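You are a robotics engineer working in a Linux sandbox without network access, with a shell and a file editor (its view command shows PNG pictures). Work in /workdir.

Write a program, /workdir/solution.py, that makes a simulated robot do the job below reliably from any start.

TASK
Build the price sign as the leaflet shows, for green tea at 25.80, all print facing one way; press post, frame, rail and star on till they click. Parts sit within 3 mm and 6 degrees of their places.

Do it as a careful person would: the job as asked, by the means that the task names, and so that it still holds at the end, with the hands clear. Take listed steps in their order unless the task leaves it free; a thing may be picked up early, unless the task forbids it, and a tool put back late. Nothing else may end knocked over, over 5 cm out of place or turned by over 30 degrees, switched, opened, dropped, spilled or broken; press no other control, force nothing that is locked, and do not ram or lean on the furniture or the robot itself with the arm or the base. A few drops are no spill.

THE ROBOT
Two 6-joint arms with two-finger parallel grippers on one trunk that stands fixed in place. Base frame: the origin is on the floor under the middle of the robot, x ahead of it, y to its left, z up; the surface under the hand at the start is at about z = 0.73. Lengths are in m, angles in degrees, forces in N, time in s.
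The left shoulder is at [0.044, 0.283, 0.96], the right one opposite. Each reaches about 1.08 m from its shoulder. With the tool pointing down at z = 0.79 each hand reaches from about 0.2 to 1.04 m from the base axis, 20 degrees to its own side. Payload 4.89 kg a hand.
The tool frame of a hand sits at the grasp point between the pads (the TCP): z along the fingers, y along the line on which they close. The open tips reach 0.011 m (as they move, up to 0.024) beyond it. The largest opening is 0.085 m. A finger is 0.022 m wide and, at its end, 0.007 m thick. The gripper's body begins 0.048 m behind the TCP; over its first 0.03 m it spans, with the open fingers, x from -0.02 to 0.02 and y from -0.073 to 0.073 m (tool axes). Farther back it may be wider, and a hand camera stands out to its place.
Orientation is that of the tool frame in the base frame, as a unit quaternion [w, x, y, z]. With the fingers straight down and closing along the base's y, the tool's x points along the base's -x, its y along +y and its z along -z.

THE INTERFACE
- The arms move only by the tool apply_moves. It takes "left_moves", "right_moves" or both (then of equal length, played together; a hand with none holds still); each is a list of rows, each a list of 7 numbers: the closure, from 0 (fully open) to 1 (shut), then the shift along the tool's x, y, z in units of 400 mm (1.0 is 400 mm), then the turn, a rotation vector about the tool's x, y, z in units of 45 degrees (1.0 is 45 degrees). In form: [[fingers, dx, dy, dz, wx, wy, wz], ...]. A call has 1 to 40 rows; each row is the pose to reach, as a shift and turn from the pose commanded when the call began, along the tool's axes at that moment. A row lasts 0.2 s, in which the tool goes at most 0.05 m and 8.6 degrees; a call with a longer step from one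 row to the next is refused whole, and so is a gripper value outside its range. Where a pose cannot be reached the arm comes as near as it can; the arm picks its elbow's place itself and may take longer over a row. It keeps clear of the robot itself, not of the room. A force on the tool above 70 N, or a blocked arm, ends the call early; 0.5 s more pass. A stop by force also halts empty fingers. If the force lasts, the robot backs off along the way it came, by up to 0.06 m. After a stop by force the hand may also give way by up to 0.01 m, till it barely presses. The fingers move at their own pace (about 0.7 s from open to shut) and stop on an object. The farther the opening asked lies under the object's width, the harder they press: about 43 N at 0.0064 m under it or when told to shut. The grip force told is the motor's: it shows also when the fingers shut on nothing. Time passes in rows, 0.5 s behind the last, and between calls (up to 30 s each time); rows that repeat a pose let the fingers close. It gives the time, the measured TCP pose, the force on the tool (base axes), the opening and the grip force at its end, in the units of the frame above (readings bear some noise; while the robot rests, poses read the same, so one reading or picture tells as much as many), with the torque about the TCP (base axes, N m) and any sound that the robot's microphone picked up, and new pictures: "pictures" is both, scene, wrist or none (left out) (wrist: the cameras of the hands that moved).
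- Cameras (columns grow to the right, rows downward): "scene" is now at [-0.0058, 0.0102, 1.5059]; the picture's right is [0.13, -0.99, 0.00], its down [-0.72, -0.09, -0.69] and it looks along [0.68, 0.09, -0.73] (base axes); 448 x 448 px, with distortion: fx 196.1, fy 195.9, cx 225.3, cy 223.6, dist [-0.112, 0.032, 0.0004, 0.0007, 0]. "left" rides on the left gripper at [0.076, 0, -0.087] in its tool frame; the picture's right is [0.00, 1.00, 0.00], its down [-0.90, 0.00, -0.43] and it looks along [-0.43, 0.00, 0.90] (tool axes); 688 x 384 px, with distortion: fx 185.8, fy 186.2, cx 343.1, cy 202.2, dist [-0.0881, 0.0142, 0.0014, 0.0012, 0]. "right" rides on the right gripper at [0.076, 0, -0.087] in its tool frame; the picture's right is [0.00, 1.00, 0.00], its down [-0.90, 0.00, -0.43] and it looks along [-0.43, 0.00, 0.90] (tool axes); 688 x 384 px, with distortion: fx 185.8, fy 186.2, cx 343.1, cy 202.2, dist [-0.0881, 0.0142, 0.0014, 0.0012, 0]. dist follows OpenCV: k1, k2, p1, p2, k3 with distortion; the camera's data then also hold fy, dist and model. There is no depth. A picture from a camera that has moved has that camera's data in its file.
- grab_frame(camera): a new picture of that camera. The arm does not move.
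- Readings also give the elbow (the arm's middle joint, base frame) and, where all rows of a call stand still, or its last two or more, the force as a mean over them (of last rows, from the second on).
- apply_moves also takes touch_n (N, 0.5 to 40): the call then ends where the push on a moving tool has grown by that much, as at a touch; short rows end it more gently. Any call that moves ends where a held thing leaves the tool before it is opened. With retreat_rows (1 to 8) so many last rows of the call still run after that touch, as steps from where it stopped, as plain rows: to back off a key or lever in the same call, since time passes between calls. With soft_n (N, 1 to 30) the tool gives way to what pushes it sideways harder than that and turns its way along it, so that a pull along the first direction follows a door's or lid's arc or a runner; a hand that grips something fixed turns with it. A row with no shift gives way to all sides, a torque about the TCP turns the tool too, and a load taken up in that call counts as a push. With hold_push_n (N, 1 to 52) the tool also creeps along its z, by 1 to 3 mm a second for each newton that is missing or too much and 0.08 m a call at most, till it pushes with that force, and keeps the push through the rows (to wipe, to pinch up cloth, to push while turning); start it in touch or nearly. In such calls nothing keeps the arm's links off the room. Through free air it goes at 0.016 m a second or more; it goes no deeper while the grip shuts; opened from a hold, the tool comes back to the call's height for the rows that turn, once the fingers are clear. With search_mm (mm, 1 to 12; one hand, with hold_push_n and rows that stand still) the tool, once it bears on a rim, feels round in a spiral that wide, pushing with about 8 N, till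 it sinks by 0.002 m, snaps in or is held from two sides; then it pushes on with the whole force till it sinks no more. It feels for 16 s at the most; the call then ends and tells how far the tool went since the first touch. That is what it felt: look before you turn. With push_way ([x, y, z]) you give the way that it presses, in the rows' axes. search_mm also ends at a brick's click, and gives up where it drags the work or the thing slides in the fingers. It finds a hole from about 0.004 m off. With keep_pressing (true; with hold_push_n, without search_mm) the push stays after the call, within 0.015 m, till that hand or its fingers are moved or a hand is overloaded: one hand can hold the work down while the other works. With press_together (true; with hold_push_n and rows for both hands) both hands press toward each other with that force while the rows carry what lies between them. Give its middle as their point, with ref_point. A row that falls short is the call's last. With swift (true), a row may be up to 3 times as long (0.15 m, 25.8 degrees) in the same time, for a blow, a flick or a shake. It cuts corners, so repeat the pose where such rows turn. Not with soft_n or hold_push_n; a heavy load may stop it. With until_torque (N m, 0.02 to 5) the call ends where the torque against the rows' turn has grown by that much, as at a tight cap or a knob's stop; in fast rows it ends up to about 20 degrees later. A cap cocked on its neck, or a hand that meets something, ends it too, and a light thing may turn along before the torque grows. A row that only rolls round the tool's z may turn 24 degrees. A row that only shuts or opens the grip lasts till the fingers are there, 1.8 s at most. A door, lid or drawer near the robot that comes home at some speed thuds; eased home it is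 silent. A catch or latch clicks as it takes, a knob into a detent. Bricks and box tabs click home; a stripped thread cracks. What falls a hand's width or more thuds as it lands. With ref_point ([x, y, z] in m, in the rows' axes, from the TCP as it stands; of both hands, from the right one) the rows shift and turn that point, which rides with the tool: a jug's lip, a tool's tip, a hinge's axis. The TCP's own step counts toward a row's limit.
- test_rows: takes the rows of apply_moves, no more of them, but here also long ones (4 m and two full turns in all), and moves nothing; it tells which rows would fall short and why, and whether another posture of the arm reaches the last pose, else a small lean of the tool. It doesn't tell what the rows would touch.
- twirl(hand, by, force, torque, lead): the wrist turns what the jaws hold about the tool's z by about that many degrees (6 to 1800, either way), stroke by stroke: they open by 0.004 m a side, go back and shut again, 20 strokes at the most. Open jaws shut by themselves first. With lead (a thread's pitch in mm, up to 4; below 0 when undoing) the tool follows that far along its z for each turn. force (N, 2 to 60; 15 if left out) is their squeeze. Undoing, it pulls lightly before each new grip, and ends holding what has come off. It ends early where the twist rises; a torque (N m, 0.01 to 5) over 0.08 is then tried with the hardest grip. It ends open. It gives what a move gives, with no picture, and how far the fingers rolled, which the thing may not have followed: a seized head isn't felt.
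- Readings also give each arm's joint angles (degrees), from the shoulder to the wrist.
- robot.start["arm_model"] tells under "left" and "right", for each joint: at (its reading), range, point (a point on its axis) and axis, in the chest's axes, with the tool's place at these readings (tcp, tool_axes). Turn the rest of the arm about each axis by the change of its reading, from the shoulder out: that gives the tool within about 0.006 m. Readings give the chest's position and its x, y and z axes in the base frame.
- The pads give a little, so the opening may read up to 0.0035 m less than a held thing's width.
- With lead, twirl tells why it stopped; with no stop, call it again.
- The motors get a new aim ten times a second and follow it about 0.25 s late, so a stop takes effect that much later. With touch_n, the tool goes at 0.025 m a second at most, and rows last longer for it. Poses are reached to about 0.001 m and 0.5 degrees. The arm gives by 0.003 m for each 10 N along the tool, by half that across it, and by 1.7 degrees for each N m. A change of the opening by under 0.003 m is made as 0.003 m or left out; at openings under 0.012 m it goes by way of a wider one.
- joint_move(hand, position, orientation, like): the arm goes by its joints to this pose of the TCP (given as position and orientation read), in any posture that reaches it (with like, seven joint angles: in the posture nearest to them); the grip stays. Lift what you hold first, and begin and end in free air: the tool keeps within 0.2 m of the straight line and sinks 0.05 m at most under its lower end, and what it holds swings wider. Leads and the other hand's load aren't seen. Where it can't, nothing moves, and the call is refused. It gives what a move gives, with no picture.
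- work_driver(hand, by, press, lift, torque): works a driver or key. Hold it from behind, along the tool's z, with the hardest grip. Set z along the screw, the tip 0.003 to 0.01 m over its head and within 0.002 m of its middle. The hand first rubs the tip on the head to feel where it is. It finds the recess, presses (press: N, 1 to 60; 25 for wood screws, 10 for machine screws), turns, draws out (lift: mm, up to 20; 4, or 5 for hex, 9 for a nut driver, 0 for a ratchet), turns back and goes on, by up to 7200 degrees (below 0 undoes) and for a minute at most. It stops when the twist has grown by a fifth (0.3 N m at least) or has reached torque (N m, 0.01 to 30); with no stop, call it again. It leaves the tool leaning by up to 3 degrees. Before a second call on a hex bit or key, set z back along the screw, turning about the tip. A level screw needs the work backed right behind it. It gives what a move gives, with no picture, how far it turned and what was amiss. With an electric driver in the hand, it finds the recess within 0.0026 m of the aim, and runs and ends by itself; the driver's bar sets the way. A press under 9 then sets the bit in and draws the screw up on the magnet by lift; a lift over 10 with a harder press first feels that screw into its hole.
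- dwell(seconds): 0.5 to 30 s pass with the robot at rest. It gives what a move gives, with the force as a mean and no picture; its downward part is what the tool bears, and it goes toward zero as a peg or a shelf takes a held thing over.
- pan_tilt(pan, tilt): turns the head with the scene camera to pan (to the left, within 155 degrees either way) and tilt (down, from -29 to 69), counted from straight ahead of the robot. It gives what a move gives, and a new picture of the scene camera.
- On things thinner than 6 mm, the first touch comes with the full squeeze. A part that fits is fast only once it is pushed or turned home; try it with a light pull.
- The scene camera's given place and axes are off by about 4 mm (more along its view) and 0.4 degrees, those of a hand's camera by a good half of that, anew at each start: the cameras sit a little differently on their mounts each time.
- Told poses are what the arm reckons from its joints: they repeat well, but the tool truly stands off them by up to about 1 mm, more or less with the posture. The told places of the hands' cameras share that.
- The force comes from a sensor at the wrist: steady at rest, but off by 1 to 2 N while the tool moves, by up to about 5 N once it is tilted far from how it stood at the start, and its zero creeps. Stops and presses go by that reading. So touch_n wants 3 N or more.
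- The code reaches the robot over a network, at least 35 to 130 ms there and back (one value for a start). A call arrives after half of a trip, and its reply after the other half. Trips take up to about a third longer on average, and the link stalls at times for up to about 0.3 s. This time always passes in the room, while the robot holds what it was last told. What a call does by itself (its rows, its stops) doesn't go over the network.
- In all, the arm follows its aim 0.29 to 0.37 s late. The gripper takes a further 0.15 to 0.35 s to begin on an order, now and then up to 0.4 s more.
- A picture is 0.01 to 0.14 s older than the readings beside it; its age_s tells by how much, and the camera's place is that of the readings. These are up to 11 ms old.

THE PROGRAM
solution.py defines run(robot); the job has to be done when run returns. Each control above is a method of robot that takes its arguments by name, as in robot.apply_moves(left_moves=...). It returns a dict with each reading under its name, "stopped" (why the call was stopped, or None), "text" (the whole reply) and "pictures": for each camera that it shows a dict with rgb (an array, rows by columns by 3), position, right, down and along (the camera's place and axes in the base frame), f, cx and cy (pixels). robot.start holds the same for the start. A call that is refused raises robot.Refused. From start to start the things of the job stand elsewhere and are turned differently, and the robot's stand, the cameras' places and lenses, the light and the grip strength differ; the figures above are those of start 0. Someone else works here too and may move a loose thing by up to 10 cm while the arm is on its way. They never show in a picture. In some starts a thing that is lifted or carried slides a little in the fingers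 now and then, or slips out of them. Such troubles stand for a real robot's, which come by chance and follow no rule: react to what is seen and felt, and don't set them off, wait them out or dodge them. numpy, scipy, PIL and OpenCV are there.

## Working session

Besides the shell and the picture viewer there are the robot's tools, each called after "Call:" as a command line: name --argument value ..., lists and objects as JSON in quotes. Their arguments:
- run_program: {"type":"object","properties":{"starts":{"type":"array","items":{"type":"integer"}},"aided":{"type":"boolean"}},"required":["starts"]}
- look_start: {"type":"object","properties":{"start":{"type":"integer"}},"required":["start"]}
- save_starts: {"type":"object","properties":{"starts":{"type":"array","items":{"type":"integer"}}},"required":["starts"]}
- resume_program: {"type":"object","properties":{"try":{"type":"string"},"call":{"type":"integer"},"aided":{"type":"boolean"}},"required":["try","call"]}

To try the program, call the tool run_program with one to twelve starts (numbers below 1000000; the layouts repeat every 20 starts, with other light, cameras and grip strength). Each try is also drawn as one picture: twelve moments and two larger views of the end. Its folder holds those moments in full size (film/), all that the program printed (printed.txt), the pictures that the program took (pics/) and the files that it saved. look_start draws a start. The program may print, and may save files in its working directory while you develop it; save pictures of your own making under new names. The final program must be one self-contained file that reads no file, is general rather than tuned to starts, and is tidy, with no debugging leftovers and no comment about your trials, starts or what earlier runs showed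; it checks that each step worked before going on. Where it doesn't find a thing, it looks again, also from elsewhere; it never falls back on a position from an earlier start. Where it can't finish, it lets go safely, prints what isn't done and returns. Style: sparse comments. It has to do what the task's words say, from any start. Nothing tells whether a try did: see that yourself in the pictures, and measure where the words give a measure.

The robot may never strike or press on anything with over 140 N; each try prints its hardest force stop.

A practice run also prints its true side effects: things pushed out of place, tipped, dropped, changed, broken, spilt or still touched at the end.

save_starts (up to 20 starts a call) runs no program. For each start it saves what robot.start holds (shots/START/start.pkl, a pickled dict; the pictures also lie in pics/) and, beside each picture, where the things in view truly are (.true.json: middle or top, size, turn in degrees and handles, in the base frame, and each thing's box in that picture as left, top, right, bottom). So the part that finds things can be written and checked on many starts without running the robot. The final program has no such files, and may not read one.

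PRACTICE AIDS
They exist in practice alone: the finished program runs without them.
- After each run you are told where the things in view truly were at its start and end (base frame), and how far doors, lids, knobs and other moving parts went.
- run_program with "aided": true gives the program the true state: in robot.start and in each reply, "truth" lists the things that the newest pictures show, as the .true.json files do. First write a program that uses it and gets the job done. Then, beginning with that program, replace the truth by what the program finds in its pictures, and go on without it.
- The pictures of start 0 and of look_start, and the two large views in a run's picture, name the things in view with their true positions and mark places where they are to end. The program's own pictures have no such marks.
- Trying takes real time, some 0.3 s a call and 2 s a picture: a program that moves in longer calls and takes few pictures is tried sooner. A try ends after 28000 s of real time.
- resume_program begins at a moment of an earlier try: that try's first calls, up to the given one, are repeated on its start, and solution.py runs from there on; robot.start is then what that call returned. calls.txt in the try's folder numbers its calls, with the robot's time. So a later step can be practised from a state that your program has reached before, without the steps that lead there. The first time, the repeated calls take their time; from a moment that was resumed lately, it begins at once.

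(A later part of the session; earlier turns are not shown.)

```bash
cd /workdir && sed -n 1,330p src/g_job.py
```

```text
# ---------------------------------------------------------------- the job

class Grip:
    """A way to hold a part: the tool's pose in the part's frame, and the width between the pads.
    It is given by the tips' deepest point (mm). With a roll the hand comes in askew, and the pads turn the part."""

    def __init__(self, tips, width, tilt=0, flip=0, cost=0.0, axes=np.eye(4), roll=0):
        self.width, self.cost = width * MM, cost
        ends = mm(*tips) @ axes @ mm(z=11 * abs(np.sin(np.radians(tilt)))) @ turn("y", tilt) @ DOWN @ turn("z", 180 * flip)
        self.T = ends @ shift(z=-tip(self.width))
        self.approach = ends @ shift(z=-0.003) @ turn("x", roll) @ shift(z=0.003 - tip(self.width))


def make_grips():
    """The grips with which each part can be put in its place."""

    def family(tips, width, tilts=(0, 12, -12, 24, -24), cost=0.0, **more):
        return [Grip(tips, width, t, flip, cost + abs(t) / 20, **more) for t in tilts for flip in (0, 1)]

    grips = {"foot": family((0, 0, 16), 30.7) + family((0, 0, 16), 30.7, axes=turn("z", 90)),
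             "post": [Grip((8 - 11 * np.cos(np.radians(t)), 0, 52 - 11 * np.sin(np.radians(t))), 20, -t, flip,
                           abs(t - 45) / 20 + 0.3 * (1 - flip)) for t in (45, 35, 55, 65) for flip in (0, 1)],
             "frame": family((0, 14, 68), 15.2),
             "card": family((0, 0, 38), 4),
             "rail": family((0, 0, 4), 23),
             "star": family((0, 0, 36), 6)}
    for roll in (8, -8, 15, -15):
        grips["rail"] += family((0, 0, 4 + abs(roll) / 4), 23, (0,), abs(roll) / 12, roll=roll)
    for mark in PRICE:
        grips[mark] = [g for x in (0, 8, -8) if mark != "." or x == 0
                       for g in family((x, 0, 40), 6, (0, 10, -10), abs(x) / 20)]
    return grips


def pinches(name, down=None):
    """All sorts of grips on a part's boxes near its middle; if a way is given, those that point roughly along it."""
    thing, found = THINGS[name], []
    boxes = thing.solid if name in ("post", "foot") else thing.shape.boxes
    middle = np.average(boxes.c, axis=0, weights=boxes.h.prod(1)) / MM
    for c, h in zip(boxes.c / MM, boxes.h / MM):
        for y, z in itertools.product(np.eye(3), np.r_[np.eye(3), -np.eye(3)]):
            x = np.cross(y, z)
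            if not x.any() or 8 * h.prod() < 4000 or h @ y > 36:
                continue
            span, depth = max(h @ abs(x) - 4, 0), 2 * h @ abs(z)
            places = np.unique(np.clip((middle - c) @ x + np.array([0, 15, -15, 30, -30, 50, -50]), -span, span))
            for along, bite, tilt in itertools.product(places, (17, 10, 5.2, 3.3), (0, 25, -25, 50, -50)):
                way = -z * np.cos(np.radians(tilt)) - x * np.sin(np.radians(tilt))
                if bite < depth + 4 and (down is None or way @ down > 0.45):
                    tips = c + along * x + (depth / 2 - bite) * z
                    lever = np.linalg.norm(np.cross(tips - middle, y))
                    cost = lever / 60 + 4 / min(bite, depth) + abs(tilt) / 50 + (along * np.sign(tilt) > span - 8 >= 0)
                    found += [Grip(tips, 2 * h @ y, tilt, flip, cost, pose(R=np.c_[x, y, z])) for flip in (0, 1)]
    return found


def fingers_fit(name, grip, width):
    """Whether the fingers, this far open, pass a part on their way to a grip, and close on nothing else of it."""
    solid, opened = THINGS[name].solid, hand_boxes(width).skin(0.006)
    return (solid.distance(apply(grip.T, hand_boxes(grip.width + 0.002).skin(0.006))).min() > 0
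            and all(solid.distance(apply(grip.approach @ shift(z=-d), opened)).min() > 0.0028 for d in (0, 0.02, 0.04)))


def room_between(first, width, second):
    """The gap that is left while one hand closes in for the second grip and the other, so wide, leaves the first."""
    leaving, coming = hand_boxes(width + 0.009), hand_boxes(min(second.width + 0.02, OPEN)).skin(0.009)
    return min(leaving.at(first @ shift(z=-a)).distance(apply(second.approach @ shift(z=-b), coming)).min()
               for a, b in ((0, 0), (0, 0.025), (0, 0.05), (0.025, 0), (0.05, 0)))


class Step:
    """Where a part goes on the first of its guides, how deep it goes in, and whether it clicks."""

    def __init__(self, name, guides, place, depth, clicks=False, turns=(0,)):
        self.name, self.guides, self.depth, self.clicks = name, guides, depth * MM, clicks
        self.places = [place @ turn("z", a) for a in turns]


def make_steps():
    tiles = [Step(mark, ["frame"], mm(x, -16, 24), 18.5) for mark, x in zip(PRICE, (TILE_EDGES[1:] + TILE_EDGES[:-1]) / 2)]
    return [Step("post", ["foot"], mm(z=12), 21, True, (0, 90, 180, 270)),
            Step("frame", ["foot", "post"], mm(z=72), 16, True),
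            *sorted(tiles, key=lambda step: step.name != "."),
            Step("card", ["frame"], mm(0, 14, 87.5), 58.5),
            Step("rail", ["frame"], mm(0, 14, 135.5), 11, True, (0, 180)),
            Step("star", ["frame", "rail"], mm(0, 14, 151.5), 12, True)]


GRIPS, STEPS = make_grips(), make_steps()
BACK_OFF = 0.05
ATTITUDES = Rotation.random(500, random_state=1).as_matrix()


class Handler(Bench):
    """Takes loose things, passes them from hand to hand and sets them down."""

    def opening(self, hand, name, grip):
        """The opening with which the hand can close in on a part, or None."""
        goal = self.poses[name] @ grip.approach
        if apply(goal, hand_boxes(grip.width).skin(1.0))[:, 2].min() < TABLE + 0.0003:
            return None
        if self.arms[hand].solve(raised(goal, 0.04)) is None or self.gauge(hand, grip.width, [name])(goal) < 0.0003:
            return None
        for spare in (0.02, 0.011):
            width = min(grip.width + spare, OPEN)
            clearance = self.gauge(hand, width, [name])
            if (all(clearance(goal @ shift(z=-d)) > 0.0005 + d / 12 for d in (0.0, 0.015, 0.03, BACK_OFF))
                    and fingers_fit(name, grip, width)):
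                return width
        return None

    def delivers(self, hand, name, grip, width, targets, rise):
        """Whether the hand, with this grip, can lower a part to one of the targets from so far above and let go."""
        clearance = self.gauge(hand, width + 0.008, [name], loaded=False)
        return any(all(clearance(raised(goal, d)) > 0.001 for d in np.linspace(0, rise, 4))
                   and clearance(goal @ shift(z=-BACK_OFF)) > 0.001 for goal in (T @ grip for T in targets))

    def final_grips(self, hand, name, targets, rise):
        return [g for g in GRIPS[name] if self.delivers(hand, name, g.T, g.width, targets, rise)]

    def plan(self, name, targets, rise):
        """The easiest hand, grip and opening for taking a part straight to one of the targets."""
        T = self.poses[name]
        options = [(g.cost + self.strain(h, T @ g.approach) + self.strain(h, P @ g.T), h, g, P)
                   for h in HANDS for g in GRIPS[name] for P in targets]
        for _, hand, grip, target in cheapest(options):
            width = self.opening(hand, name, grip)
            if width and self.delivers(hand, name, grip.T, grip.width, [target], rise):
                return hand, grip, width
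        return None

    def plan_any(self, name, targets, rise, again):
        """The easiest hand, grip and opening for picking a part up at all, best so that the other hand can take it."""
        T, grips = self.poses[name], pinches(name, -self.poses[name][2, :3])
        finals = {h: self.final_grips(h, name, targets, rise) for h in HANDS}
        flips = THINGS[name].flips if name in self.unread else [np.eye(4)]
        flips = [F for F in flips if F[1, 1] > 0]
        plans = []
        for cost, hand, grip in cheapest([(g.cost + self.strain(h, T @ g.approach), h, g) for h in HANDS for g in grips]):
            if len(plans) >= 25 or len(plans) > again and cost > sorted(p[0] for p in plans)[again]:
                break
            width = self.opening(hand, name, grip)
            if width:
                onward = [any(room_between(F @ grip.T, grip.width, g) > 0.008 for g in finals[OTHER[hand]]) for F in flips]
                plans.append((cost + 2 * (1 - np.mean(onward)), hand, grip, width))
        return cheapest(plans)[again % len(plans)][1:] if plans else None

    def close_up(self, name, hand, again):
        """Looks at a part from near by: from its front if it stands in its place, else from several sides."""
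        centre, T = self.middle(name), self.poses[name]
        distance = 0.17 + 0.5 * np.ptp(THINGS[name].skin, axis=0).max() / 2
        if name in self.stray or again:
            views = self.look_round(spaced(apply(T, THINGS[name].skin), 30), distance, 2, [name], again)
        else:
            outward = np.degrees(np.arctan2(centre[1] - 0.4 * SIDE[hand], centre[0]))
            facing = outward + wrap(2 * (np.degrees(np.arctan2(T[1, 1], T[0, 1])) - outward)) / 2 * (abs(T[2, 1]) < 0.7)
            yaws = sorted(facing + np.arange(-60, 61, 20), key=lambda a: abs(a - facing) + 0.7 * abs(a - outward))
            self.fingers(hand, OPEN)
            views = self.glance(hand, self.vantage(hand, centre, distance, yaws, 38))
        spread = leeway(5, 5, 4, 6, 6, 6) if name in self.stray else leeway(5, 5, 3, 2, 2, 4)
        found = [(self.refit(name, views, spread), self.poses[name])]
        for y in (0, 14) if name == "frame" else ():
            found += [(self.refit(name, views, start=T @ mm(y=y) @ turn("z", 180) @ mm(y=-y)) - 0.05, self.poses[name])]
        quality, self.poses[name] = max(found, key=lambda f: f[0])
        if not quality > 0:
            self.mistaken += [(name, centre)] * (name in self.stray)
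            raise Trouble(f"the {name} is not where it was")
        if name in self.unread:
            self.read_print(name, views)
        elif name in FRONTS and not again and print_match(name, self.poses[name], views[0], self.standing([name])) < -0.06:
            raise Trouble(f"the print of the {name} is not where it was")
        elif name in GLYPHS:
            scores = np.max([digit_scores(view, self.poses[name]) for view in views], axis=0)
            if scores.max() > max(scores[list(GLYPHS).index(name)] + 0.05, 0.6):
                raise Trouble(f"another tile stands in the place of the {name}")
        self.home[name] = self.poses[name]
        return views

    def pinch(self, name, hand, grip, width):
        """Closes in on a part and grips it."""
        goal = self.poses[name] @ grip.approach
        self.line(hand, goal @ shift(z=-BACK_OFF + 0.01))
        self.line(hand, goal, 0.005, touch_n=6)
        if apart(self.tool[hand], goal)[0] < 0.003:
            self.fingers(hand, 0.0)
            if -0.004 < self.width[hand] - grip.width < 0.003 and self.width[hand] > EMPTY:
                self.held[hand] = (name, grip.T @ twist(untwist(inv(goal) @ self.tool[hand]) * [1, 0, 1, 0, 1, 0]))
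                return
            self.fingers(hand, width)
        self.line(hand, goal @ shift(z=-BACK_OFF))
        raise Trouble(f"the grip on the {name} missed")

    def pick_up(self, name, targets, rise, again):
        plan = self.plan(name, targets, rise)
        views = self.close_up(name, plan[0] if plan else self.nearest_hand(name), again)
        plan = self.plan(name, targets, rise) or self.plan_any(name, targets, rise, again // 2)
        if not plan:
            raise Trouble(f"no way to take the {name}")
        hand, grip, width = plan
        self.fingers(hand, width)
        self.travel(hand, self.poses[name] @ grip.approach @ shift(z=-BACK_OFF))
        view, others = self.look(hand), self.standing([name], True)
        if fit(THINGS[name].shape, self.poses[name], [view], leeway(3, 3, 2, 2, 2, 3), others, 10.0, False)[1][0] < 0.6 * SEEN:
            if not again % 2:
                raise Trouble(f"the {name} is not where it was")
        self.refit(name, views + [view], leeway(2, 2, 2, 1.5, 1.5, 2), ends=False)
        self.pinch(name, hand, grip, width)
        self.slots.pop(name, None)
        clearance, T = self.gauge(hand), self.tool[hand]
        rise = max((0.035, 0.02, 0.008), key=lambda d: min(clearance(raised(T, d)), 0.003)) if name in self.stray else 0.035
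        self.line(hand, raised(T, rise), 0.01)
        return hand

    def let_go(self, hand):
        name = self.held[hand][0]
        self.poses[name] = self.carried(hand)
        self.held[hand] = None
        self.fingers(hand, self.width[hand] + 0.009)
        self.line(hand, self.tool[hand] @ shift(z=-BACK_OFF), 0.015)

    def set_down(self, hand, target):
        name, grip = self.held[hand]
        self.travel(hand, raised(target @ grip, 0.04))
        self.line(hand, raised(target @ grip, 0.022), 0.01)
        self.line(hand, raised(target @ grip, -0.008), 0.004, touch_n=6)
        self.let_go(hand)
        self.poses[name] = target

    def open_spots(self):
        """Points of the table, in reach of both hands, that have little standing near them."""
        spots = np.stack(np.meshgrid(np.arange(max(self.area[0, 0] + 0.13, 0.38), 0.72, 0.02),
                                     np.arange(-0.3, 0.31, 0.02), [TABLE]), -1).reshape(-1, 3)
        room = np.minimum(self.standing().distance(spots + [0, 0, 0.03]), 0.12) - 0.1 * np.abs(spots[:, 1])
        chosen = []
        for spot in spots[np.argsort(-room)]:
            if len(chosen) < 3 and all(np.linalg.norm(spot - other) > 0.12 for other in chosen):
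                chosen.append(spot)
        return chosen

    def meet(self, hand, partners, width):
        """Brings the held part over open table, such that the other hand, so far open, can reach one of these
        poses relative to it. Gives the number of that pose, or None."""
        (name, grip), other = self.held[hand], OTHER[hand]
        self.park(other)
        places = [raised(shift(*spot), height) for spot in self.open_spots() for height in (0.16, 0.25, 0.34)]
        centred, options = shift(*-THINGS[name].skin.mean(0)), []
        for (k, partner), R in itertools.product(enumerate(partners), ATTITUDES):
            ways = np.array([R @ grip[:3, 2], R @ partner[:3, 2]])
            if ways[:, 2].max() < 0.3 and ways[:, 0].min() > -0.5 and SIDE[hand] * (ways[0, 1] - ways[1, 1]) < 0.3:
                for P in (place @ pose(R=R) @ centred for place in places):
                    cost = self.strain(hand, P @ grip) + self.strain(other, P @ partner) + ways.sum(0) @ (-0.3, 0, 0.7)
                    options.append((cost + 2 * abs(P[1, 3]) + 2 * P[2, 3] + 0.1 * k, k, P))
        mine, theirs, failures = self.gauge(hand), self.gauge(other, width), 0
        backs = [shift(z=-d) for d in (0, BACK_OFF, 2 * BACK_OFF)]
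        for _, k, P in cheapest(options)[:400]:
            if all(mine(P @ grip @ B) > 0.03 and theirs(P @ partners[k] @ B) > 0.025 for B in backs):
                beside = self.gauge(other, width, [name], P @ grip)
                if all(beside(P @ partners[k] @ B) > 0.004 for B in backs):
                    if self.reaches(hand, P @ grip):
                        self.fingers(other, width)
                        return k
                    failures += 1
                    if failures > 3:
                        break
        return None

    def measure(self, hand, views):
        """Finds how the held part sits in the hand."""
        name = self.held[hand][0]
        pads, found = self.tool[hand] @ shift(z=tip(self.width[hand]) - 0.008), []
        for angle in (0, 12, -12, 25, -25, 45, -45):
            start = pads @ turn("y", angle) @ inv(pads) @ self.carried(hand)
            found.append((self.refit(name, views, leeway(4, 4, 4, 4, 4, 4), start, False) - abs(angle) / 300, self.poses[name]))
            if found[0][0] > 0.65:
                break
        quality, self.poses[name] = max(found, key=lambda f: f[0])
        if not quality > 0:
            raise Trouble(f"the {name} does not show in the hand")
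        if name in self.unread:
            self.read_print(name, views)
        self.held[hand] = (name, inv(self.poses[name]) @ self.tool[hand])

    def show_print(self, hand, again):
        """Holds a part up to the other hand's camera, to learn which way round it is."""
        name, other = self.held[hand][0], OTHER[hand]
        face = FRONTS[name][0]
        distance = 0.16 + 0.2 * np.ptp(face, axis=0).max()
        for side in np.roll([90, -90], again):
            looks = [pose(face.mean(0)) @ turn("x", side) @ aimed((0, 0, 0), distance, yaw, pitch)
                     for pitch in (20, 40) for yaw in (0, 90, 180, 270)]
            own = hand_boxes(self.width[hand]).at(self.held[hand][1])
            looks = [T for T in looks if np.mean(own.hits((T @ MOUNT)[:3, 3], face[::7]) > 1) > 0.5]
            k = self.meet(hand, looks, OPEN) if name in self.unread else None
            if k is not None:
                self.travel(other, self.carried(hand) @ looks[k])
                self.measure(hand, [self.look(other), self.look(hand)])
        if name in self.unread:
            raise Trouble(f"the print on the {name} cannot be read")

    def hand_over(self, hand, targets, rise):
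        """Passes the held part to the other hand, in a final grip or in one from which it can be passed back."""
        (name, grip), other = self.held[hand], OTHER[hand]
        gap = lambda g: room_between(grip, self.width[hand], g)
        options = [(g.cost - 100 * min(gap(g), 0.02), g) for g in self.final_grips(other, name, targets, rise) if gap(g) > 0.005]
        grips = [g for _, g in cheapest(options)]
        if not grips:
            finals = self.final_grips(hand, name, targets, rise)
            grips = list(itertools.islice((g for g in sorted(pinches(name), key=lambda g: g.cost)
                                           if gap(g) > 0.008 and fingers_fit(name, g, min(g.width + 0.02, OPEN))
                                           and any(room_between(g.T, g.width, f) > 0.008 for f in finals)), 4))
        grips = [g for g in grips if g.width == grips[0].width][:8]
        width = min(grips[0].width + 0.02, OPEN) if grips else OPEN
        k = self.meet(hand, [g.approach for g in grips], width)
        if k is None:
            raise Trouble(f"the other hand cannot take the {name}")
        grip = grips[k]
        self.travel(other, self.carried(hand) @ grip.approach @ shift(z=-2 * BACK_OFF))
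        views = [self.look(hand), self.look(other)]
        self.measure(hand, views)
        self.line(other, self.carried(hand) @ grip.approach @ shift(z=-BACK_OFF), 0.015)
        self.measure(hand, views + [self.look(other)])
        self.pinch(name, other, grip, width)
        self.let_go(hand)
        self.park(hand)
        return other

    def fetch(self, name, targets, rise, again):
        """Gets a part into a hand that can bring it to one of the targets."""
```

```bash
cd /workdir && sed -n 331,560p src/g_job.py; cat src/z_main.py dbg.py
```

```text
        hand = self.holder(name) or self.pick_up(name, targets, rise, again)
        if name in self.unread:
            self.show_print(hand, again)
        for _ in range(3):
            grip = self.held[hand][1]
            if (any(close(g.T, grip, 0.02, 20) for g in GRIPS[name])
                    and self.delivers(hand, name, grip, self.width[hand], targets, rise)):
                return hand
            hand = self.hand_over(hand, targets, rise)
        raise Trouble(f"no good grip on the {name}")


class Job(Handler):
    """Puts the sign together."""

    def site(self):
        """A free place for the sign, where both hands reach it and see its two faces."""
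        others = self.standing(["foot"])
        room = Boxes.spans([(-130, 130, -75, 75, 20, 100)]).skin(0.02)
        places = [shift(x, y, TABLE) @ turn("z", 180) for x in np.arange(max(self.area[0, 0] + 0.13, 0.38), 0.6, 0.01)
                  for y in np.arange(-0.1, 0.16, 0.01)]
        return max(places, key=lambda T: min(others.distance(apply(T, room)).min(), 0.07)
                   - 0.1 * abs(T[1, 3] - 0.02) - 0.1 * abs(T[0, 3] - 0.45))

    def set_foot(self, again):
        site = self.site()
        if self.holder("foot") or not close(self.poses["foot"], site, 0.02, 10):
            self.set_down(self.fetch("foot", [site], 0.04, again), site)
        for hand in HANDS:
            self.fingers(hand, OPEN)
            if not self.calibrate(hand):
                raise Trouble("the foot is not where it was")
            self.park(hand)
        self.built.append("foot")

    def find_sign(self):
        name = "frame" if "frame" in self.built else "foot"
        before, centre, views = self.poses[name], self.middle(name), []
        for again in range(2):
            views += self.look_about(centre, self.built, again)
            T = self.search(name, views, centre[:2, None] + [-0.15, 0.15], [before],
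                            stances=[shift(z=before[2, 3] - TABLE)], skip=self.built)
            if T is not None:
                for part in self.built:
                    self.poses[part] = T @ inv(before) @ self.poses[part]
                return
        raise Trouble("the sign is lost")

    def witness(self, hand, target, beside, again):
        """Puts the free hand where its camera sees the sign from its own side."""
        s = SIDE[hand]
        self.fingers(hand, OPEN)
        across = wrap(2 * (heading(self.poses["foot"]) + 90 + 90 * s)) / 2 - 90 * s
        yaws = across + s * np.roll([0, 20, -20, 40, 60], -again)
        for pitch in (60, 45):
            if self.reaches(hand, self.vantage(hand, target, 0.25, yaws, pitch, beside)):
                return
        raise Trouble("no view of the sign")

    def aligner(self, step, hand):
        """A function that measures the held part and the sign together, with both hands' cameras, and tells
        whether the part showed."""
        sign, grip = {name: self.poses[name] for name in self.built}, self.held[hand][1]
        pivot = pose(self.middle(step.guides[0]))
        pads = shift(z=tip(self.width[hand]) - 0.008)
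        moved = lambda x: pivot @ twist(x[:6]) @ inv(pivot)
        slid = lambda x: pads @ twist(x[6:12]) @ inv(pads) @ inv(grip)
        level = 0.2 if step.guides[0] == "foot" else 0.7
        spread = np.r_[leeway(3, 3, 1.5, level, level, 2), leeway(4, 0.5, 5, 0.5, 2, 0.5), leeway(1, 1, 2, 0.15, 0.15, 0.15)]
        last = np.zeros(18)

        def align():
            own, other = self.look(hand), self.look(OTHER[hand])
            tool, items = self.tool[hand], []
            for view, camera in ((own, lambda x: inv(own.T)), (other, lambda x: inv(other.T @ twist(x[12:])))):
                items.append((view, THINGS[step.name].shape, lambda x, c=camera: c(x) @ tool @ slid(x)))
                items += [(view, THINGS[n].shape, lambda x, c=camera, T=sign[n]: c(x) @ moved(x) @ T) for n in step.guides]
            others = self.standing(step.guides, True)
            x, quality = adjust(items, spread, others, 10.0, last.copy())
            if not quality[len(items) // 2] > 0.55:
                for down, tilt in ((10, 0), (-10, 0), (18, 0), (0, 8), (0, -8), (8, 8), (8, -8)):
                    guess = np.r_[x[:6], leeway(0, 0, down, 0, tilt, 0), x[12:]]
                    x, quality = max((x, quality), adjust(items, spread, others, 10.0, guess), key=lambda f: f[1][len(items) // 2] + 0.3 * mean(f[1]))
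            part, *guides = quality[len(items) // 2:]
            if not np.nanmax(guides + [0]) > SEEN:
                raise SignMoved("the sign is not where it was")
            if not part > SEEN:
                x[6:12] = last[6:12]
            last[:] = x
            self.poses.update({name: moved(x) @ T for name, T in sign.items()})
            self.held[hand] = (step.name, inv(slid(x)))
            return part > SEEN

        return align

    def clicked(self):
        return any("snap" in sound or "click" in sound for sound in self.heard)

    def push(self, hand, force, **options):
        self.follow(hand, [self.tool[hand]] * 4, hold_push_n=force, push_way=(-self.tool[hand][2, :3]).tolist(), **options)

    def press_home(self, hand, forces):
        """Pushes harder and harder till it clicks."""
        height = self.tool[hand][2, 3]
        for force in forces:
            if not self.clicked() and self.tool[hand][2, 3] > height - 0.005:
                self.push(hand, force)

    def insert(self, step, hand, again):
        """Lowers the held part into its place and lets go of it there."""
        name, guide = step.name, step.guides[0]
        place = min(step.places, key=lambda P: self.strain(hand, self.poses[guide] @ P @ self.held[hand][1]))
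        seat = lambda: self.poses[guide] @ place
        above = lambda height: raised(seat() @ self.held[hand][1], height)
        short = lambda: self.tool[hand][2, 3] - above(0)[2, 3]
        top = max(apply(self.poses[n], THINGS[n].skin)[:, 2].max() for n in self.built)
        self.travel(hand, above(max(step.depth, top - seat()[2, 3]) + 0.02))
        target = apply(raised(seat(), step.depth + 0.01), THINGS[name].skin.mean(0))
        self.witness(OTHER[hand], target, above(step.depth / 2), again)
        align = self.aligner(step, hand)
        seen = align()
        self.heard.clear()
        for attempt in range(3):
            for _ in range(3):
                hover = step.depth + (0.006 if seen else 0.02)
                self.line(hand, above(max(short(), hover)), 0.01)
                self.line(hand, above(hover), 0.02)
                before, seen_before, seen = above(0), seen, align()
                if seen == seen_before and close(before, above(0), 0.002, 1.5):
                    break
            if not seen and not again:
                raise Trouble(f"the {name} does not show in the hand")
            self.settle(hand, above(step.depth + (0.004 if seen else 0.018)))
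            touched = self.line(hand, above(-0.004), 0.003, touch_n=6)
            self.note("touch", step, hand, above(0))
            if touched and short() > 0.0035 and attempt:
                self.push(hand, 10, search_mm=3 + attempt)
                self.note("search", step, hand, above(0))
            if touched and short() < 0.0035:
                break
            self.line(hand, raised(self.tool[hand], step.depth + 0.006 - short()), 0.006)
        else:
            raise Trouble(f"the {name} does not go in")
        if step.clicks:
            self.press_home(hand, (15, 22) if name == "post" else (15, 22, 32, 42, 50))
            self.note("pushed", step, hand, above(0))
        self.let_go(hand)
        self.poses[name] = self.poses[guide] @ step.places[0]

    def press_on_top(self, name):
        """Presses a part that sits in its place home, with the shut fingers."""
        top = self.poses[name] @ (mm(0, 0, 22) if name == "frame" else shift(z=THINGS[name].skin[:, 2].max()))
        options = [(h, top @ DOWN @ shift(z=-tip(0)) @ turn("z", a)) for h in HANDS for a in (0, 90, 180, 270)]
        options = [(h, T) for h, T in options if self.gauge(h, 0.0)(raised(T, 0.01)) > 0.002]
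        if options:
            hand, T = min(options, key=lambda o: self.strain(*o))
            self.fingers(hand, 0.0)
            self.travel(hand, raised(T, 0.02))
            if self.line(hand, raised(T, -0.005), 0.003, touch_n=6):
                self.press_home(hand, (25, 35, 45, 52))
            self.line(hand, raised(T, 0.04))

    def shows(self, name, view):
        """Whether a picture shows a part in its place on the sign."""
        quality = fit(THINGS[name].shape, self.poses[name], [view], leeway(1, 1, 1, 2, 2, 1),
                      self.standing([name], True), 4.0, False)[1]
        return not quality[0] < SEEN

    def mount_part(self, step, again):
        name, targets = step.name, [self.poses[step.guides[0]] @ place for place in step.places]
        if self.holder(name) or not any(close(self.poses[name], T, 0.004, 6) for T in targets):
            hand = self.fetch(name, targets, step.depth + 0.02, again)
            self.insert(step, hand, again)
            if not self.shows(name, self.look(OTHER[hand])):
                raise Trouble(f"the {name} did not stay in its place")
        if step.clicks and not self.clicked():
            self.press_on_top(name)
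            if not self.clicked():
                self.doubts.append(f"no click was heard from the {name}")
        self.built.append(name)

    def persist(self, name, action):
        """Tries a step several times, each time finding anew what was not where it should be."""
        lost, failures = None, 0
        for _ in range(12):
            try:
                if isinstance(lost, SignMoved):
                    self.find_sign()
                elif lost and not self.holder(name):
                    self.find_again(name, failures)
                return action(failures)
            except (Trouble, self.robot.Refused) as trouble:
                lost, failures = trouble, 0 if isinstance(trouble, Dropped) else failures + 1
                if failures > 5:
                    break
        raise Trouble(lost)

    def sort_tiles(self, again):
        if not self.read_tiles(again):
            raise Trouble("the tiles cannot be read")

    def build(self):
        if not self.poses:
            self.survey()
            self.persist("foot", self.set_foot)
            self.persist("full rack", self.sort_tiles)
        for step in STEPS:
            if step.name not in self.built:
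                self.persist(step.name, lambda again: self.mount_part(step, again))

    def put_away(self, hand):
        """Sets down what the hand holds: where it came from, or else on an open part of the table."""
        name, grip = self.held[hand]
        T = pose(R=self.carried(hand)[:3, :3])
        points = apply(T, np.r_[THINGS[name].skin, apply(grip, hand_boxes(self.width[hand]).skin(1.0))])
        T = shift(*-points[:len(THINGS[name].skin), :2].mean(0), -points[:, 2].min()) @ T
        for target in [self.home[name]] + [shift(*spot) @ T for spot in self.open_spots()]:
            if self.held[hand] and self.route(hand, raised(target @ grip, 0.04)):
                self.set_down(hand, target)

    def clear_hands(self):
        for action, hand in itertools.product((self.put_away, self.park), HANDS):
            try:
                if self.held[hand] or action == self.park:
                    action(hand)
            except (Trouble, self.robot.Refused) as trouble:
                self.doubts.append(str(trouble))


def run(robot):
    job = Job(robot)
    try:
        job.build()
    except (Trouble, robot.Refused) as trouble:
        missing = [step.name for step in STEPS if step.name not in job.built]
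        print(f"Stopped: {trouble}. Not fitted: {', '.join(missing)}.")
    job.clear_hands()
    for doubt in job.doubts:
        print(f"In doubt: {doubt}.")


# ================= development only =================
import pickle as _pk, time as _tm, base64 as _b64, zlib as _zl, traceback as _tb
np.set_printoptions(precision=2, suppress=True, linewidth=200)
_D = dict(n=0, calls=0, job=None, t0=_tm.time(), truth={})
_NAMES={'foot':'sign foot','post':'sign post','frame':'sign frame','rail':'top rail','card':'green tea card','star':'orange star','full rack':'tile rack','tile rack':'tile rack','star rack':'post rack','card rack':'card rack','frame rest':'frame rest',
 '2':'figure two tile','5':'figure five tile','8':'figure eight tile','0':'figure zero tile','3':'figure three tile','6':'figure six tile','9':'figure nine tile','.':'point tile','yuan':'white currency tile'}
def LOG(*a):
    with open('log.txt', 'a') as f: print('[%d]' % _D['calls'], *a, file=f)
def _six(T): return untwist(T) * np.r_[[1e3] * 3, [57.3] * 3]
def _state(j): return {k: v for k, v in vars(j).items() if k not in ('robot', 'arms', 'reply', 'heard', 'room')} | {'room': vars(j.room)}
def _plain(o):
    if isinstance(o, View): return ('View', getattr(o, 'n', -1))
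    return o
class _Robot:
    def __init__(s, r): s.r, s.start, s.Refused = r, r.start, r.Refused
    def __getattr__(s, k):
        def call(**kw):
            _D['calls'] += 1
            try: out = getattr(s.r, k)(**kw)
            except s.Refused as e:
                LOG('REFUSED', k, e); raise
            for t in out.get('truth') or []:
                if isinstance(t, dict):
                    o = _D['truth'].get(t['name'])
                    if o and np.abs(np.array(o['centre']) - t['centre']).max() > 0.004 and t['name'] not in [_NAMES[h[0]] for h in _D['job'].held.values() if h]:
                        LOG('TRUTH moved', t['name'], o['centre'], o['yaw'], '->', t['centre'], t['yaw'], t['tilt'])
                    _D['truth'][t['name']] = t
            extra = {a: b for a, b in out.items() if 'hear' in a and b}
            if (out.get('stopped') and 'as was asked' not in out['stopped']) or any(extra.values()) or 'short' in out['text'] or 'search_mm' in kw:
                LOG('   reply', {a: b for a, b in kw.items() if 'moves' not in a}, out['stopped'], [l for l in out['text'].split('\n') if l.split(':')[0] not in out][:3], extra)
            _D['last'] = out
            return out
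        return call
def _wrap(cls, name, after=None, before=None):
    old = getattr(cls, name)
    def new(self, *a, **k):
        if before: before(self, *a, **k)
        try: r = old(self, *a, **k)
        except Trouble as e:
            LOG('TROUBLE in', name, e); raise
        if after: after(self, r, *a, **k)
        return r
    setattr(cls, name, new)
def _view(self, v, camera, picture):
    v.n = _D['n']; _D['n'] += 1
    d = dict(vars(v), hidden=vars(v.hidden), rgb=None, raw=cv2.imencode('.png', picture['rgb'])[1], gains=np.median(self.tints[camera], axis=0) if self.tints[camera] else 1.0,
             poses=dict(self.poses), held=dict(self.held), tools=dict(self.tool), call=_D['calls'])
    with open('views.pkl', 'ab') as f: _pk.dump(d, f)
_wrap(Rig, 'view', _view)
_adjust = adjust
def adjust(items, *a, **k):
    x, q = _adjust(items, *a, **k)
    names = [next((n for n, t in THINGS.items() if t.shape is s), '?') for _, s, _ in items]
    if not _D.get('quiet'):
        LOG('  fit', ' '.join('%s@%d:%.2f' % (n, v.n, k) for n, (v, _, _), k in zip(names, items, q)), *(np.round(c * np.r_[[1e3] * 3, [57.3] * 3], 1) for c in x.reshape(-1, 6)))
    with open('fits.pkl', 'ab') as f: _pk.dump([(v.n, n, g(0 * x), g(x)) for n, (v, _, g) in zip(names, items)], f)
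    _D['q'] = q
    return x, q
def _where(j, name, T=None):
    if T is None and name not in j.poses: return 'none'
    T = j.poses[name] if T is None else T; b = THINGS[name].solid; c = apply(T, ((b.c - b.h).min(0) + (b.c + b.h).max(0)) / 2)
    t = _D['truth'].get(_NAMES.get(name))
    return '%s yaw %.1f lean %.1f' % (np.round(c * 1e3, 1), heading(T), lean(T)) + (' truth %s %s' % (t['centre'], t['yaw']) if t else '')
_wrap(Bench, 'search', lambda s, r, name, *a, **k: (_D.update(quiet=0), LOG('search', name, getattr(s, 'scores', ''), _where(s, name, r) if r is not None else None)), lambda s, *a, **k: _D.update(quiet=1))
_wrap(Bench, 'refit', lambda s, r, name, *a, **k: LOG('refit', name, '%.2f' % r, _where(s, name)))
_wrap(Bench, 'calibrate', lambda s, r, h: LOG('calibrate', h, r, _where(s, 'foot')))
_wrap(Bench, 'read_tiles', lambda s, r, h: LOG('read', r, [(m, np.round(s.poses[m][:2, 3], 2)) for m in PRICE if m in s.poses]))
_wrap(Job, 'pinch', lambda s, r, name, hand, g, w, *a, **k: LOG('took', name, hand, 'cost %.2f open %.0f' % (g.cost, w * 1e3), 'width %.1f' % (s.width[hand] * 1e3), s.force[hand]))
for _n in 'travel insert close_up pick_up show_print hand_over measure meet find_again find_sign set_foot sort_tiles'.split(): _wrap(Job, _n)
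_wrap(Job, 'shows', lambda s, r, name, *a: LOG('shows', name, r, _where(s, name)))
_wrap(Job, 'meet', lambda s, r, hand, *a: LOG('met', hand, r, 'tool', s.tool[hand][:3, 3], 'z', s.tool[hand][:3, 2]))
_wrap(Job, 'hand_over', lambda s, r, hand, *a: LOG('handed over to', r, s.width))
_wrap(Job, 'read_print', lambda s, r, name, views: LOG('print', name, name not in s.unread, [np.round([print_match(name, s.poses[name] @ F, v, s.standing([name])) for v in views], 2) for F in THINGS[name].flips]))
_wrap(Job, 'find_again', lambda s, r, name, *a: LOG('found again', name, 'stray' if name in s.stray else 'known', _where(s, name)))
def _save(j, tag):
    LOG('=====', tag, 'robot t', j.reply.get('time'), 'real %.0f' % (_tm.time() - _D['t0']))
    _pk.dump((_D['calls'], _D['n'], _state(j)), open('state_%s.pkl' % tag, 'wb'))
_wrap(Job, 'mount_part', None, lambda s, step, again: _save(s, step.name + ('_%d' % again if again else '')))
def _note(self, what, step, hand, goal):
    LOG(what, step.name, 'off goal', (self.tool[hand][:3, 3] - goal[:3, 3]) * 1e3, 'force', self.force[hand], 'width %.1f' % (self.width[hand] * 1e3), bool(self.reply['stopped']))
Job.note = _note
def _restore(j):
    if not RESUME: return False
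    _D['calls'], _D['n'], st = _pk.loads(_zl.decompress(_b64.b64decode(RESUME)))
    room = st.pop('room'); vars(j).update(st); vars(j.room).update(room); j.read(j.robot.start)
    return True
_init = Rig.__init__
def _newinit(self, robot):
    _init(self, _Robot(robot)); _D['job'] = self; _restore(self)
Rig.__init__ = _newinit
# deliberate drops, to practise the recovery
_follow = Rig.follow
def _dropfollow(self, hand, path, **o):
    load = self.held[hand]
    rng = _D.setdefault('rng', np.random.default_rng(int(abs(self.robot.start['left_position'][0]) * 1e4) + SEED))
    if load and load[0] + '?' in DROPS:
        DROPS.remove(load[0] + '?')
        if rng.random() < 0.4: DROPS.append(load[0])
    if load and load[0] in DROPS and len(path) > 7 and not o and not self.held[OTHER[hand]]:
        DROPS.remove(load[0]); k = int(rng.integers(2, len(path) + 1))
        _follow(self, hand, path[:k]); LOG('DELIBERATE DROP', load[0], self.carried(hand)[:3, 3])
        self.held[hand] = None; self.fingers(hand, self.width[hand] + 0.012); self.read(self.robot.dwell(seconds=1.0)); self.held[hand] = load
        self.fingers(hand, 0.0); LOG('still held'); return _follow(self, hand, path[k:])
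    return _follow(self, hand, path, **o)
Rig.follow = _dropfollow
_persist = Job.persist
def _goon(self, name, action):
    if vars(self).pop('first_lost', None): self.find_again(name, 0)
    try: _persist(self, name, action)
    except Trouble as e:
        LOG('GAVE UP', name, e); print('gave up', name, e)
        if not (GOON and (name in PRICE or name == 'card')): raise
        self.clear_hands()
Job.persist = _goon
_run = run
def run(robot):
    try: _run(robot)
    except Exception:
        LOG(_tb.format_exc()); print(_tb.format_exc()[-600:])
    _save(_D['job'], 'end')
```

```bash
cd /workdir && cat dev.py mkstate.py showplan.py lost.py seg.sh ed.py t7.py; ls runs; ls runs/*016_start13* | head -40
```

```text
import glob,pickle,json,time,sys
src=''.join(open(f).read() for f in sorted(glob.glob('/workdir/src/[a-y]_*.py')))
exec(compile(src,'src','exec'),globals())
np.set_printoptions(precision=4,suppress=True,linewidth=170)
def q2T(p,q): return pose(p,Rotation.from_quat([q[1],q[2],q[3],q[0]]).as_matrix())
def picT(p):
    u,_,vt=np.linalg.svd(np.array([p['right'],p['down'],p['along']]).T); return pose(p['position'],u@vt)
def ldv(f,hand='left',corr=np.eye(4)):
    d=pickle.load(open(f,'rb')); p=d['pic']; l=d['last']
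    tool=q2T(l[hand+'_position'],l[hand+'_orientation'])
    hid=hand_boxes(l[hand+'_width'],False).at(tool) if 'hand_boxes' in globals() else None
    v=View(p,picT(p)@corr,hand,tool,hid); v.raw=p['rgb']; v.truth=d['truth']; return v
def draw(v,things,sc=3,crop=None,gam=0.7,boxes=None,pad=15,sets=None):
    im=cv2.resize((255*(getattr(v,'raw',v.rgb)/255.)**gam).astype(np.uint8),None,fx=sc,fy=sc,interpolation=cv2.INTER_CUBIC)
    al=[]
    for s,T in things:
        e=Edges(v,s,inv(v.T)@T,Boxes(),2); al.append(e.uv)
        _,w=e.match(np.zeros(len(e.p)),0.7) if len(e.p) else (0,[])
        for uv,o,ww in zip(e.uv,e.outline,w):
            cv2.circle(im,tuple(np.round(((uv+.5)*sc-.5)*8).astype(int)),8,((0,255,255) if o else (255,255,0)) if ww>0.25 else (0,0,255),-1,cv2.LINE_AA,3)
    if boxes is not None:
        for c,h,R in zip(boxes.c,boxes.h,boxes.R):
            for k in range(3):
                t,a,b=np.roll(np.eye(3),-k,axis=0)
                for n in (a+b,a-b,b-a,-a-b):
                    P=c+(h*(n+np.linspace(-1,1,12)[:,None]*t))@R.T
                    P=P[apply(inv(v.T),P)[:,2]>0.01]
                    if len(P)>1: cv2.polylines(im,[np.clip((v.project(P)+.5)*sc-.5,-9000,9000).astype(np.int32)],False,(255,0,255),1)
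    if crop=='auto':
        a=np.concatenate(al)
        crop=[*np.maximum(a.min(0)-pad,0),*(a.max(0)+pad)] if len(a) else None
    if crop is not None: im=im[int(crop[1]*sc):int(crop[3]*sc),int(crop[0]*sc):int(crop[2]*sc)]
    return im
def sheet(ims,name='a',W=1600):
    rows=[[]]
    for i in ims:
        i=i[:,:W]
        if sum(j.shape[1]+4 for j in rows[-1])+i.shape[1]>W and rows[-1]: rows.append([])
        rows[-1].append(i)
    out=[]
    for r in rows:
        H=max(i.shape[0] for i in r)+4; a=np.hstack([cv2.copyMakeBorder(i,0,H-i.shape[0],0,4,0) for i in r]); out.append(a)
    W=max(a.shape[1] for a in out)
    cv2.imwrite(f'/workdir/v/{name}.png',np.vstack([cv2.copyMakeBorder(a,0,0,0,W-a.shape[1],0) for a in out])[:,:,::-1])
def edge_report(shape,items,minn=6):
    # per straight edge: best shift along its two normals, in mm
    keys={}
    for v,C in items:
        e=Edges(v,shape,C,Boxes(),3)
        if not len(e.p): continue
        g,w=e.match(np.zeros(len(e.p)),1.2)
        for j,i in enumerate(e.index):
            p=shape.p[i]; t=shape.t[i]; k=(tuple(np.round((p-t*(p@t))*1000,1)+0.),tuple(np.round(t,2)+0.))
            J=[((v.pixels(apply(C,p+1e-3*n))-e.uv[j])@e.n[j]) for n in (shape.n1[i],shape.n2[i])]
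            keys.setdefault(k,[shape.n1[i],shape.n2[i],[]])[2].append((*J,g[j],w[j]))
    for k,(n1,n2,r) in sorted(keys.items(),key=lambda a:(a[0][1],a[0][0])):
        r=np.array(r); w=r[:,3]
        if w.sum()<minn: continue
        H=r[:,:2].T@(r[:,:2]*w[:,None])+np.eye(2)*0.3; d=np.linalg.solve(H,r[:,:2].T@(w*r[:,2])); sd=np.sqrt(np.diag(np.linalg.inv(H)))*0.6
        print('xyz'[int(np.argmax(np.abs(k[1])))],np.array(k[0]),'->',np.round(np.array(k[0])+d[0]*n1+d[1]*n2,1),'sd',np.round(np.abs(sd[0]*n1+sd[1]*n2),1),'n',int(w.sum()),'/',len(w))
def rect(v,T,ax,val,ur,vr,res=0.25,gam=0.7,tick=10,flip=False):
    # plane of T's frame: ax = 'xz' etc, the third coordinate = val (mm)
    a=np.arange(ur[0],ur[1],res); b=np.arange(vr[1],vr[0],-res)
    P=np.full((len(b),len(a),3),float(val)); P[...,'xyz'.index(ax[0])]=a[None]; P[...,'xyz'.index(ax[1])]=b[:,None]
    m=v.project(apply(T,P*MM)).astype(np.float32)
    im=cv2.remap((255*(getattr(v,'raw',v.rgb)/255.)**gam).astype(np.uint8),m[...,0],m[...,1],cv2.INTER_CUBIC)
    if tick:
        for u in np.arange(np.ceil(ur[0]/tick)*tick,ur[1],tick):
            x=int(round((u-ur[0])/res))
            if u%(2*tick)==0 or tick/res>30: cv2.putText(im,'%d'%u,(x-8,10),0,0.35,(255,255,0),1)
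            for w in np.arange(np.ceil(vr[0]/tick)*tick,vr[1],tick):
                y=int(round((vr[1]-w)/res)); cv2.drawMarker(im,(x,y),(0,255,255),0,3)
        for w in np.arange(np.ceil(vr[0]/tick)*tick,vr[1],tick): cv2.putText(im,'%d'%w,(0,int((vr[1]-w)/res)+3),0,0.35,(255,255,0),1)
    return im
def rawfit(shape,T,vs,spread=[.003]*3+[.02]*3,reach=8,others=None):
    x,q,C,_=adjust([(v,shape,(lambda x,v=v: inv(v.T)@T@twist(x))) for v in vs],spread,others,reach); return T@twist(x),q
def mkview(d):
    v=View.__new__(View); v.__dict__.update(d); b=Boxes(); b.__dict__.update(d['hidden']); v.hidden=b; v.rgb=v.rgb.astype(np.float32); return v
def ldsurvey(f):
    vs,ext=pickle.load(open(f,'rb')); return [mkview(d) for d in vs],ext
NAMES={'foot':'sign foot','post':'sign post','frame':'sign frame','rail':'top rail','card':'green tea card','star':'orange star','full rack':'tile rack','tile rack':'tile rack','star rack':'post rack','card rack':'card rack','frame rest':'frame rest',
 '2':'figure two tile','5':'figure five tile','8':'figure eight tile','0':'figure zero tile','3':'figure three tile','6':'figure six tile','9':'figure nine tile','.':'point tile','yuan':'white currency tile'}
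def centre(name,T):
    b=THINGS[name].solid; lo,hi=(b.c-b.h).min(0),(b.c+b.h).max(0); return apply(T,(lo+hi)/2)
def _stream(f):
    with open(f,'rb') as h:
        while True:
            try: yield pickle.load(h)
            except EOFError: return
class _Views(dict):
    def __getitem__(s,n):
        d=dict.__getitem__(s,n)
        if isinstance(d,dict):
            raw=cv2.imdecode(d['raw'],1); d=mkview(dict(d,raw=raw,rgb=cv2.GaussianBlur((raw*d['gains']).astype(np.float32),(0,0),0.6))); s[n]=d
        return d
def ldrun(d): return _Views({v['n']:v for v in _stream(f'/workdir/runs/{d}/views.pkl')})
def ldfits(d): return list(_stream(f'/workdir/runs/{d}/fits.pkl'))
def ldjob(d,tag,start=None):
    class R: pass
    R.start=pickle.load(open(f'/workdir/shots/{int(d.split("start")[1])%20}/start.pkl','rb'))
    j=Job(R); _,_,st=pickle.load(open(f'/workdir/runs/{d}/state_{tag}.pkl','rb')); room=st.pop('room'); vars(j).update(st); vars(j.room).update(room); return j
def six(T): return np.round(untwist(T)*np.r_[[1e3]*3,[57.3]*3],2)
def showfit(run,ns,sc=3,name='a',pad=25,which=-1):
    V=ldrun(run); F=ldfits(run); ims=[]
    for n in ns:
        fs=[f for f in F if any(i[0]==n for i in f)]
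        v=V[n]
        ims.append(draw(v,[(THINGS[nm].shape,v.T@C) for k,nm,_,C in fs[which] if k==n],sc,'auto',pad=pad) if fs else draw(v,[],1))
    sheet(ims,name)
# mkstate.py run tag view call name  -> /tmp/st.pkl : state right after a drop
exec(open('dev.py').read())
run,tag,n,call,name=sys.argv[1:6]
_,k,st=pickle.load(open(f'runs/{run}/state_{tag}.pkl','rb')); v=ldrun(run)[int(n)]
st['poses']=dict(v.poses); st['slots'].pop(name,None); st['closure']={h:0.5 for h in HANDS}; st['held']={h:None for h in HANDS}; st['first_lost']=name
pickle.dump((int(call),int(n),st),open('/tmp/st.pkl','wb'))
# showplan.py run tag name call_from call_to : views with the part's pose and the planned pinch
exec(open('dev.py').read())
run,tag,name,c0,c1=sys.argv[1:6]
V=ldrun(run); j=ldjob(run,tag); ns=[n for n in V if int(c0)<=(lambda d:d['call'] if isinstance(d,dict) else d.call)(dict.__getitem__(V,n))<=int(c1)]
vs=[V[n] for n in ns]; j.poses=dict(vs[-1].poses); j.held={h:None for h in HANDS}; T=j.poses[name]
step=[s for s in STEPS if s.name==name][0]; targets=[j.poses[step.guides[0]]@p for p in step.places]
p=j.plan(name,targets,step.depth+0.02) or j.plan_any(name,targets,step.depth+0.02,0)
print(ns,p and (p[0],round(p[1].cost,2),p[1].width,p[2],'tips',apply(p[1].T,[0,0,tip(p[1].width)])*1e3,'axes',p[1].T[:3,:3].T.round(2).tolist()))
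sheet([draw(v,[(THINGS[name].shape,T)],int(sys.argv[6]) if len(sys.argv)>6 else 3,'auto',pad=25,boxes=hand_boxes(p[1].width).pick([0,4]).at(T@p[1].T) if p else None) for v in vs])
# lost.py run tag name c0 c1 x y z : crops of the search views round the true place
exec(open('dev.py').read())
def calls(V,c0,c1): return [n for n in V if c0<=(lambda d:d['call'] if isinstance(d,dict) else d.call)(dict.__getitem__(V,n))<=c1]
def crops(run,c0,c1,p,r=45,sc=3):
    V=ldrun(run); ims=[]
    for n in calls(V,c0,c1):
        v=V[n]; u=v.project(np.array([p]))[0]; u=np.clip(u,r,v.size-r); ims.append(draw(v,[],sc,[u[0]-r,u[1]-r,u[0]+r,u[1]+r]))
    return ims
if __name__=='__main__':
    sheet(crops('016_start1',344,355,[.471,-.028,.733])+crops('016_start1',177,182,[.492,-.086,.741])+crops('016_start8',349,359,[.478,-.068,.76])+crops('016_start16',623,632,[.645,-.243,.741])+crops('016_start16',656,659,[.645,-.243,.741],r=45),W=1650)
#!/bin/bash
# seg.sh run part [width] [exclude]: the log of one part
awk -v p="$2" '/=====/{split($3,a,"_"); on=(a[1]==p)} on' /workdir/runs/$1/log.txt | grep -vE "${4:-  fit |TROUBLE in (mount_part|pick_up|insert|show_print|hand_over)|=====}" | sed -e 's/array//g; s/, dtype=float32//g; s/; the commanded.*//' | cut -c1-${3:-170}
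def sub(p,*pairs):
    s=open(p).read()
    for a,b in zip(pairs[::2],pairs[1::2]):
        assert s.count(a)==1,(p,s.count(a),a)
        s=s.replace(a,b)
    open(p,'w').write(s)
def cut(p,a,b,new):
    s=open(p).read(); i=s.index(a); k=s.index(b,i) if b else len(s); open(p,'w').write(s[:i]+new+s[k:])
exec(open('dev.py').read())
for run,name,ns,truth in (('013_start10','0',(68,69,70,71),[0.418,-0.001,0.755]),('013_start7','star',(103,104,105),[0.751,-0.312,0.735])):
    V=ldrun(run); j=ldjob(run,name); views=[V[n] for n in ns]
    j.poses=dict(views[0].poses); j.held={h:None for h in HANDS}; j.slots.pop(name,None)
    c=j.middle(name); t=time.time()
    T=j.search(name,views,c[:2,None]+[-0.18,0.18],[j.poses[name]],loose=True)
    print(name,c,j.scores,None if T is None else (centre(name,T),T[:3,:3].round(2).tolist()),truth,round(time.time()-t,1))
    if T is None: continue
    j.poses[name]=T; j.stray.add(name); j.unread.add(name)
    print('print',[np.round([print_match(name,T@F,v,j.standing([name])) for v in views],2) for F in THINGS[name].flips])
    j.read_print(name,views)
    step=[s for s in STEPS if s.name==name][0]; targets=[j.poses[step.guides[0]]@p for p in step.places]
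    t=time.time(); print('direct',j.plan(name,targets,step.depth+0.02))
    for again in (0,1):
        p=j.plan_any(name,targets,step.depth+0.02,again); print(p and (p[0],p[1].cost,p[1].width,p[2],(j.poses[name]@p[1].T)[:3].round(3).tolist()),round(time.time()-t,1))
    sheet([draw(v,[(THINGS[name].shape,T)],4,'auto',pad=35) for v in views],'a' if name=='0' else 'b')
002_start1
003_start12
004_start12
005_start9
006_start17
007_start3
009_start0
009_start1
009_start2
009_start3
009_start4
009_start5
009_start6
009_start7
009_start8
009_start9
010_start8
011_start8
012_start1
012_start2
012_start3
012_start9
013_start0
013_start10
013_start12
013_start15
013_start17
013_start18
013_start2
013_start3
013_start4
013_start5
013_start6
013_start7
014_start10
015_start10
016_start1
016_start11
016_start13
016_start14
016_start16
016_start8
calls.txt
film
film.png
fits.pkl
log.txt
pics
printed.txt
solution.py
state_end.pkl
state_frame.pkl
state_frame_1.pkl
state_frame_2.pkl
state_frame_3.pkl
state_frame_4.pkl
state_frame_5.pkl
state_post.pkl
views.pkl
```

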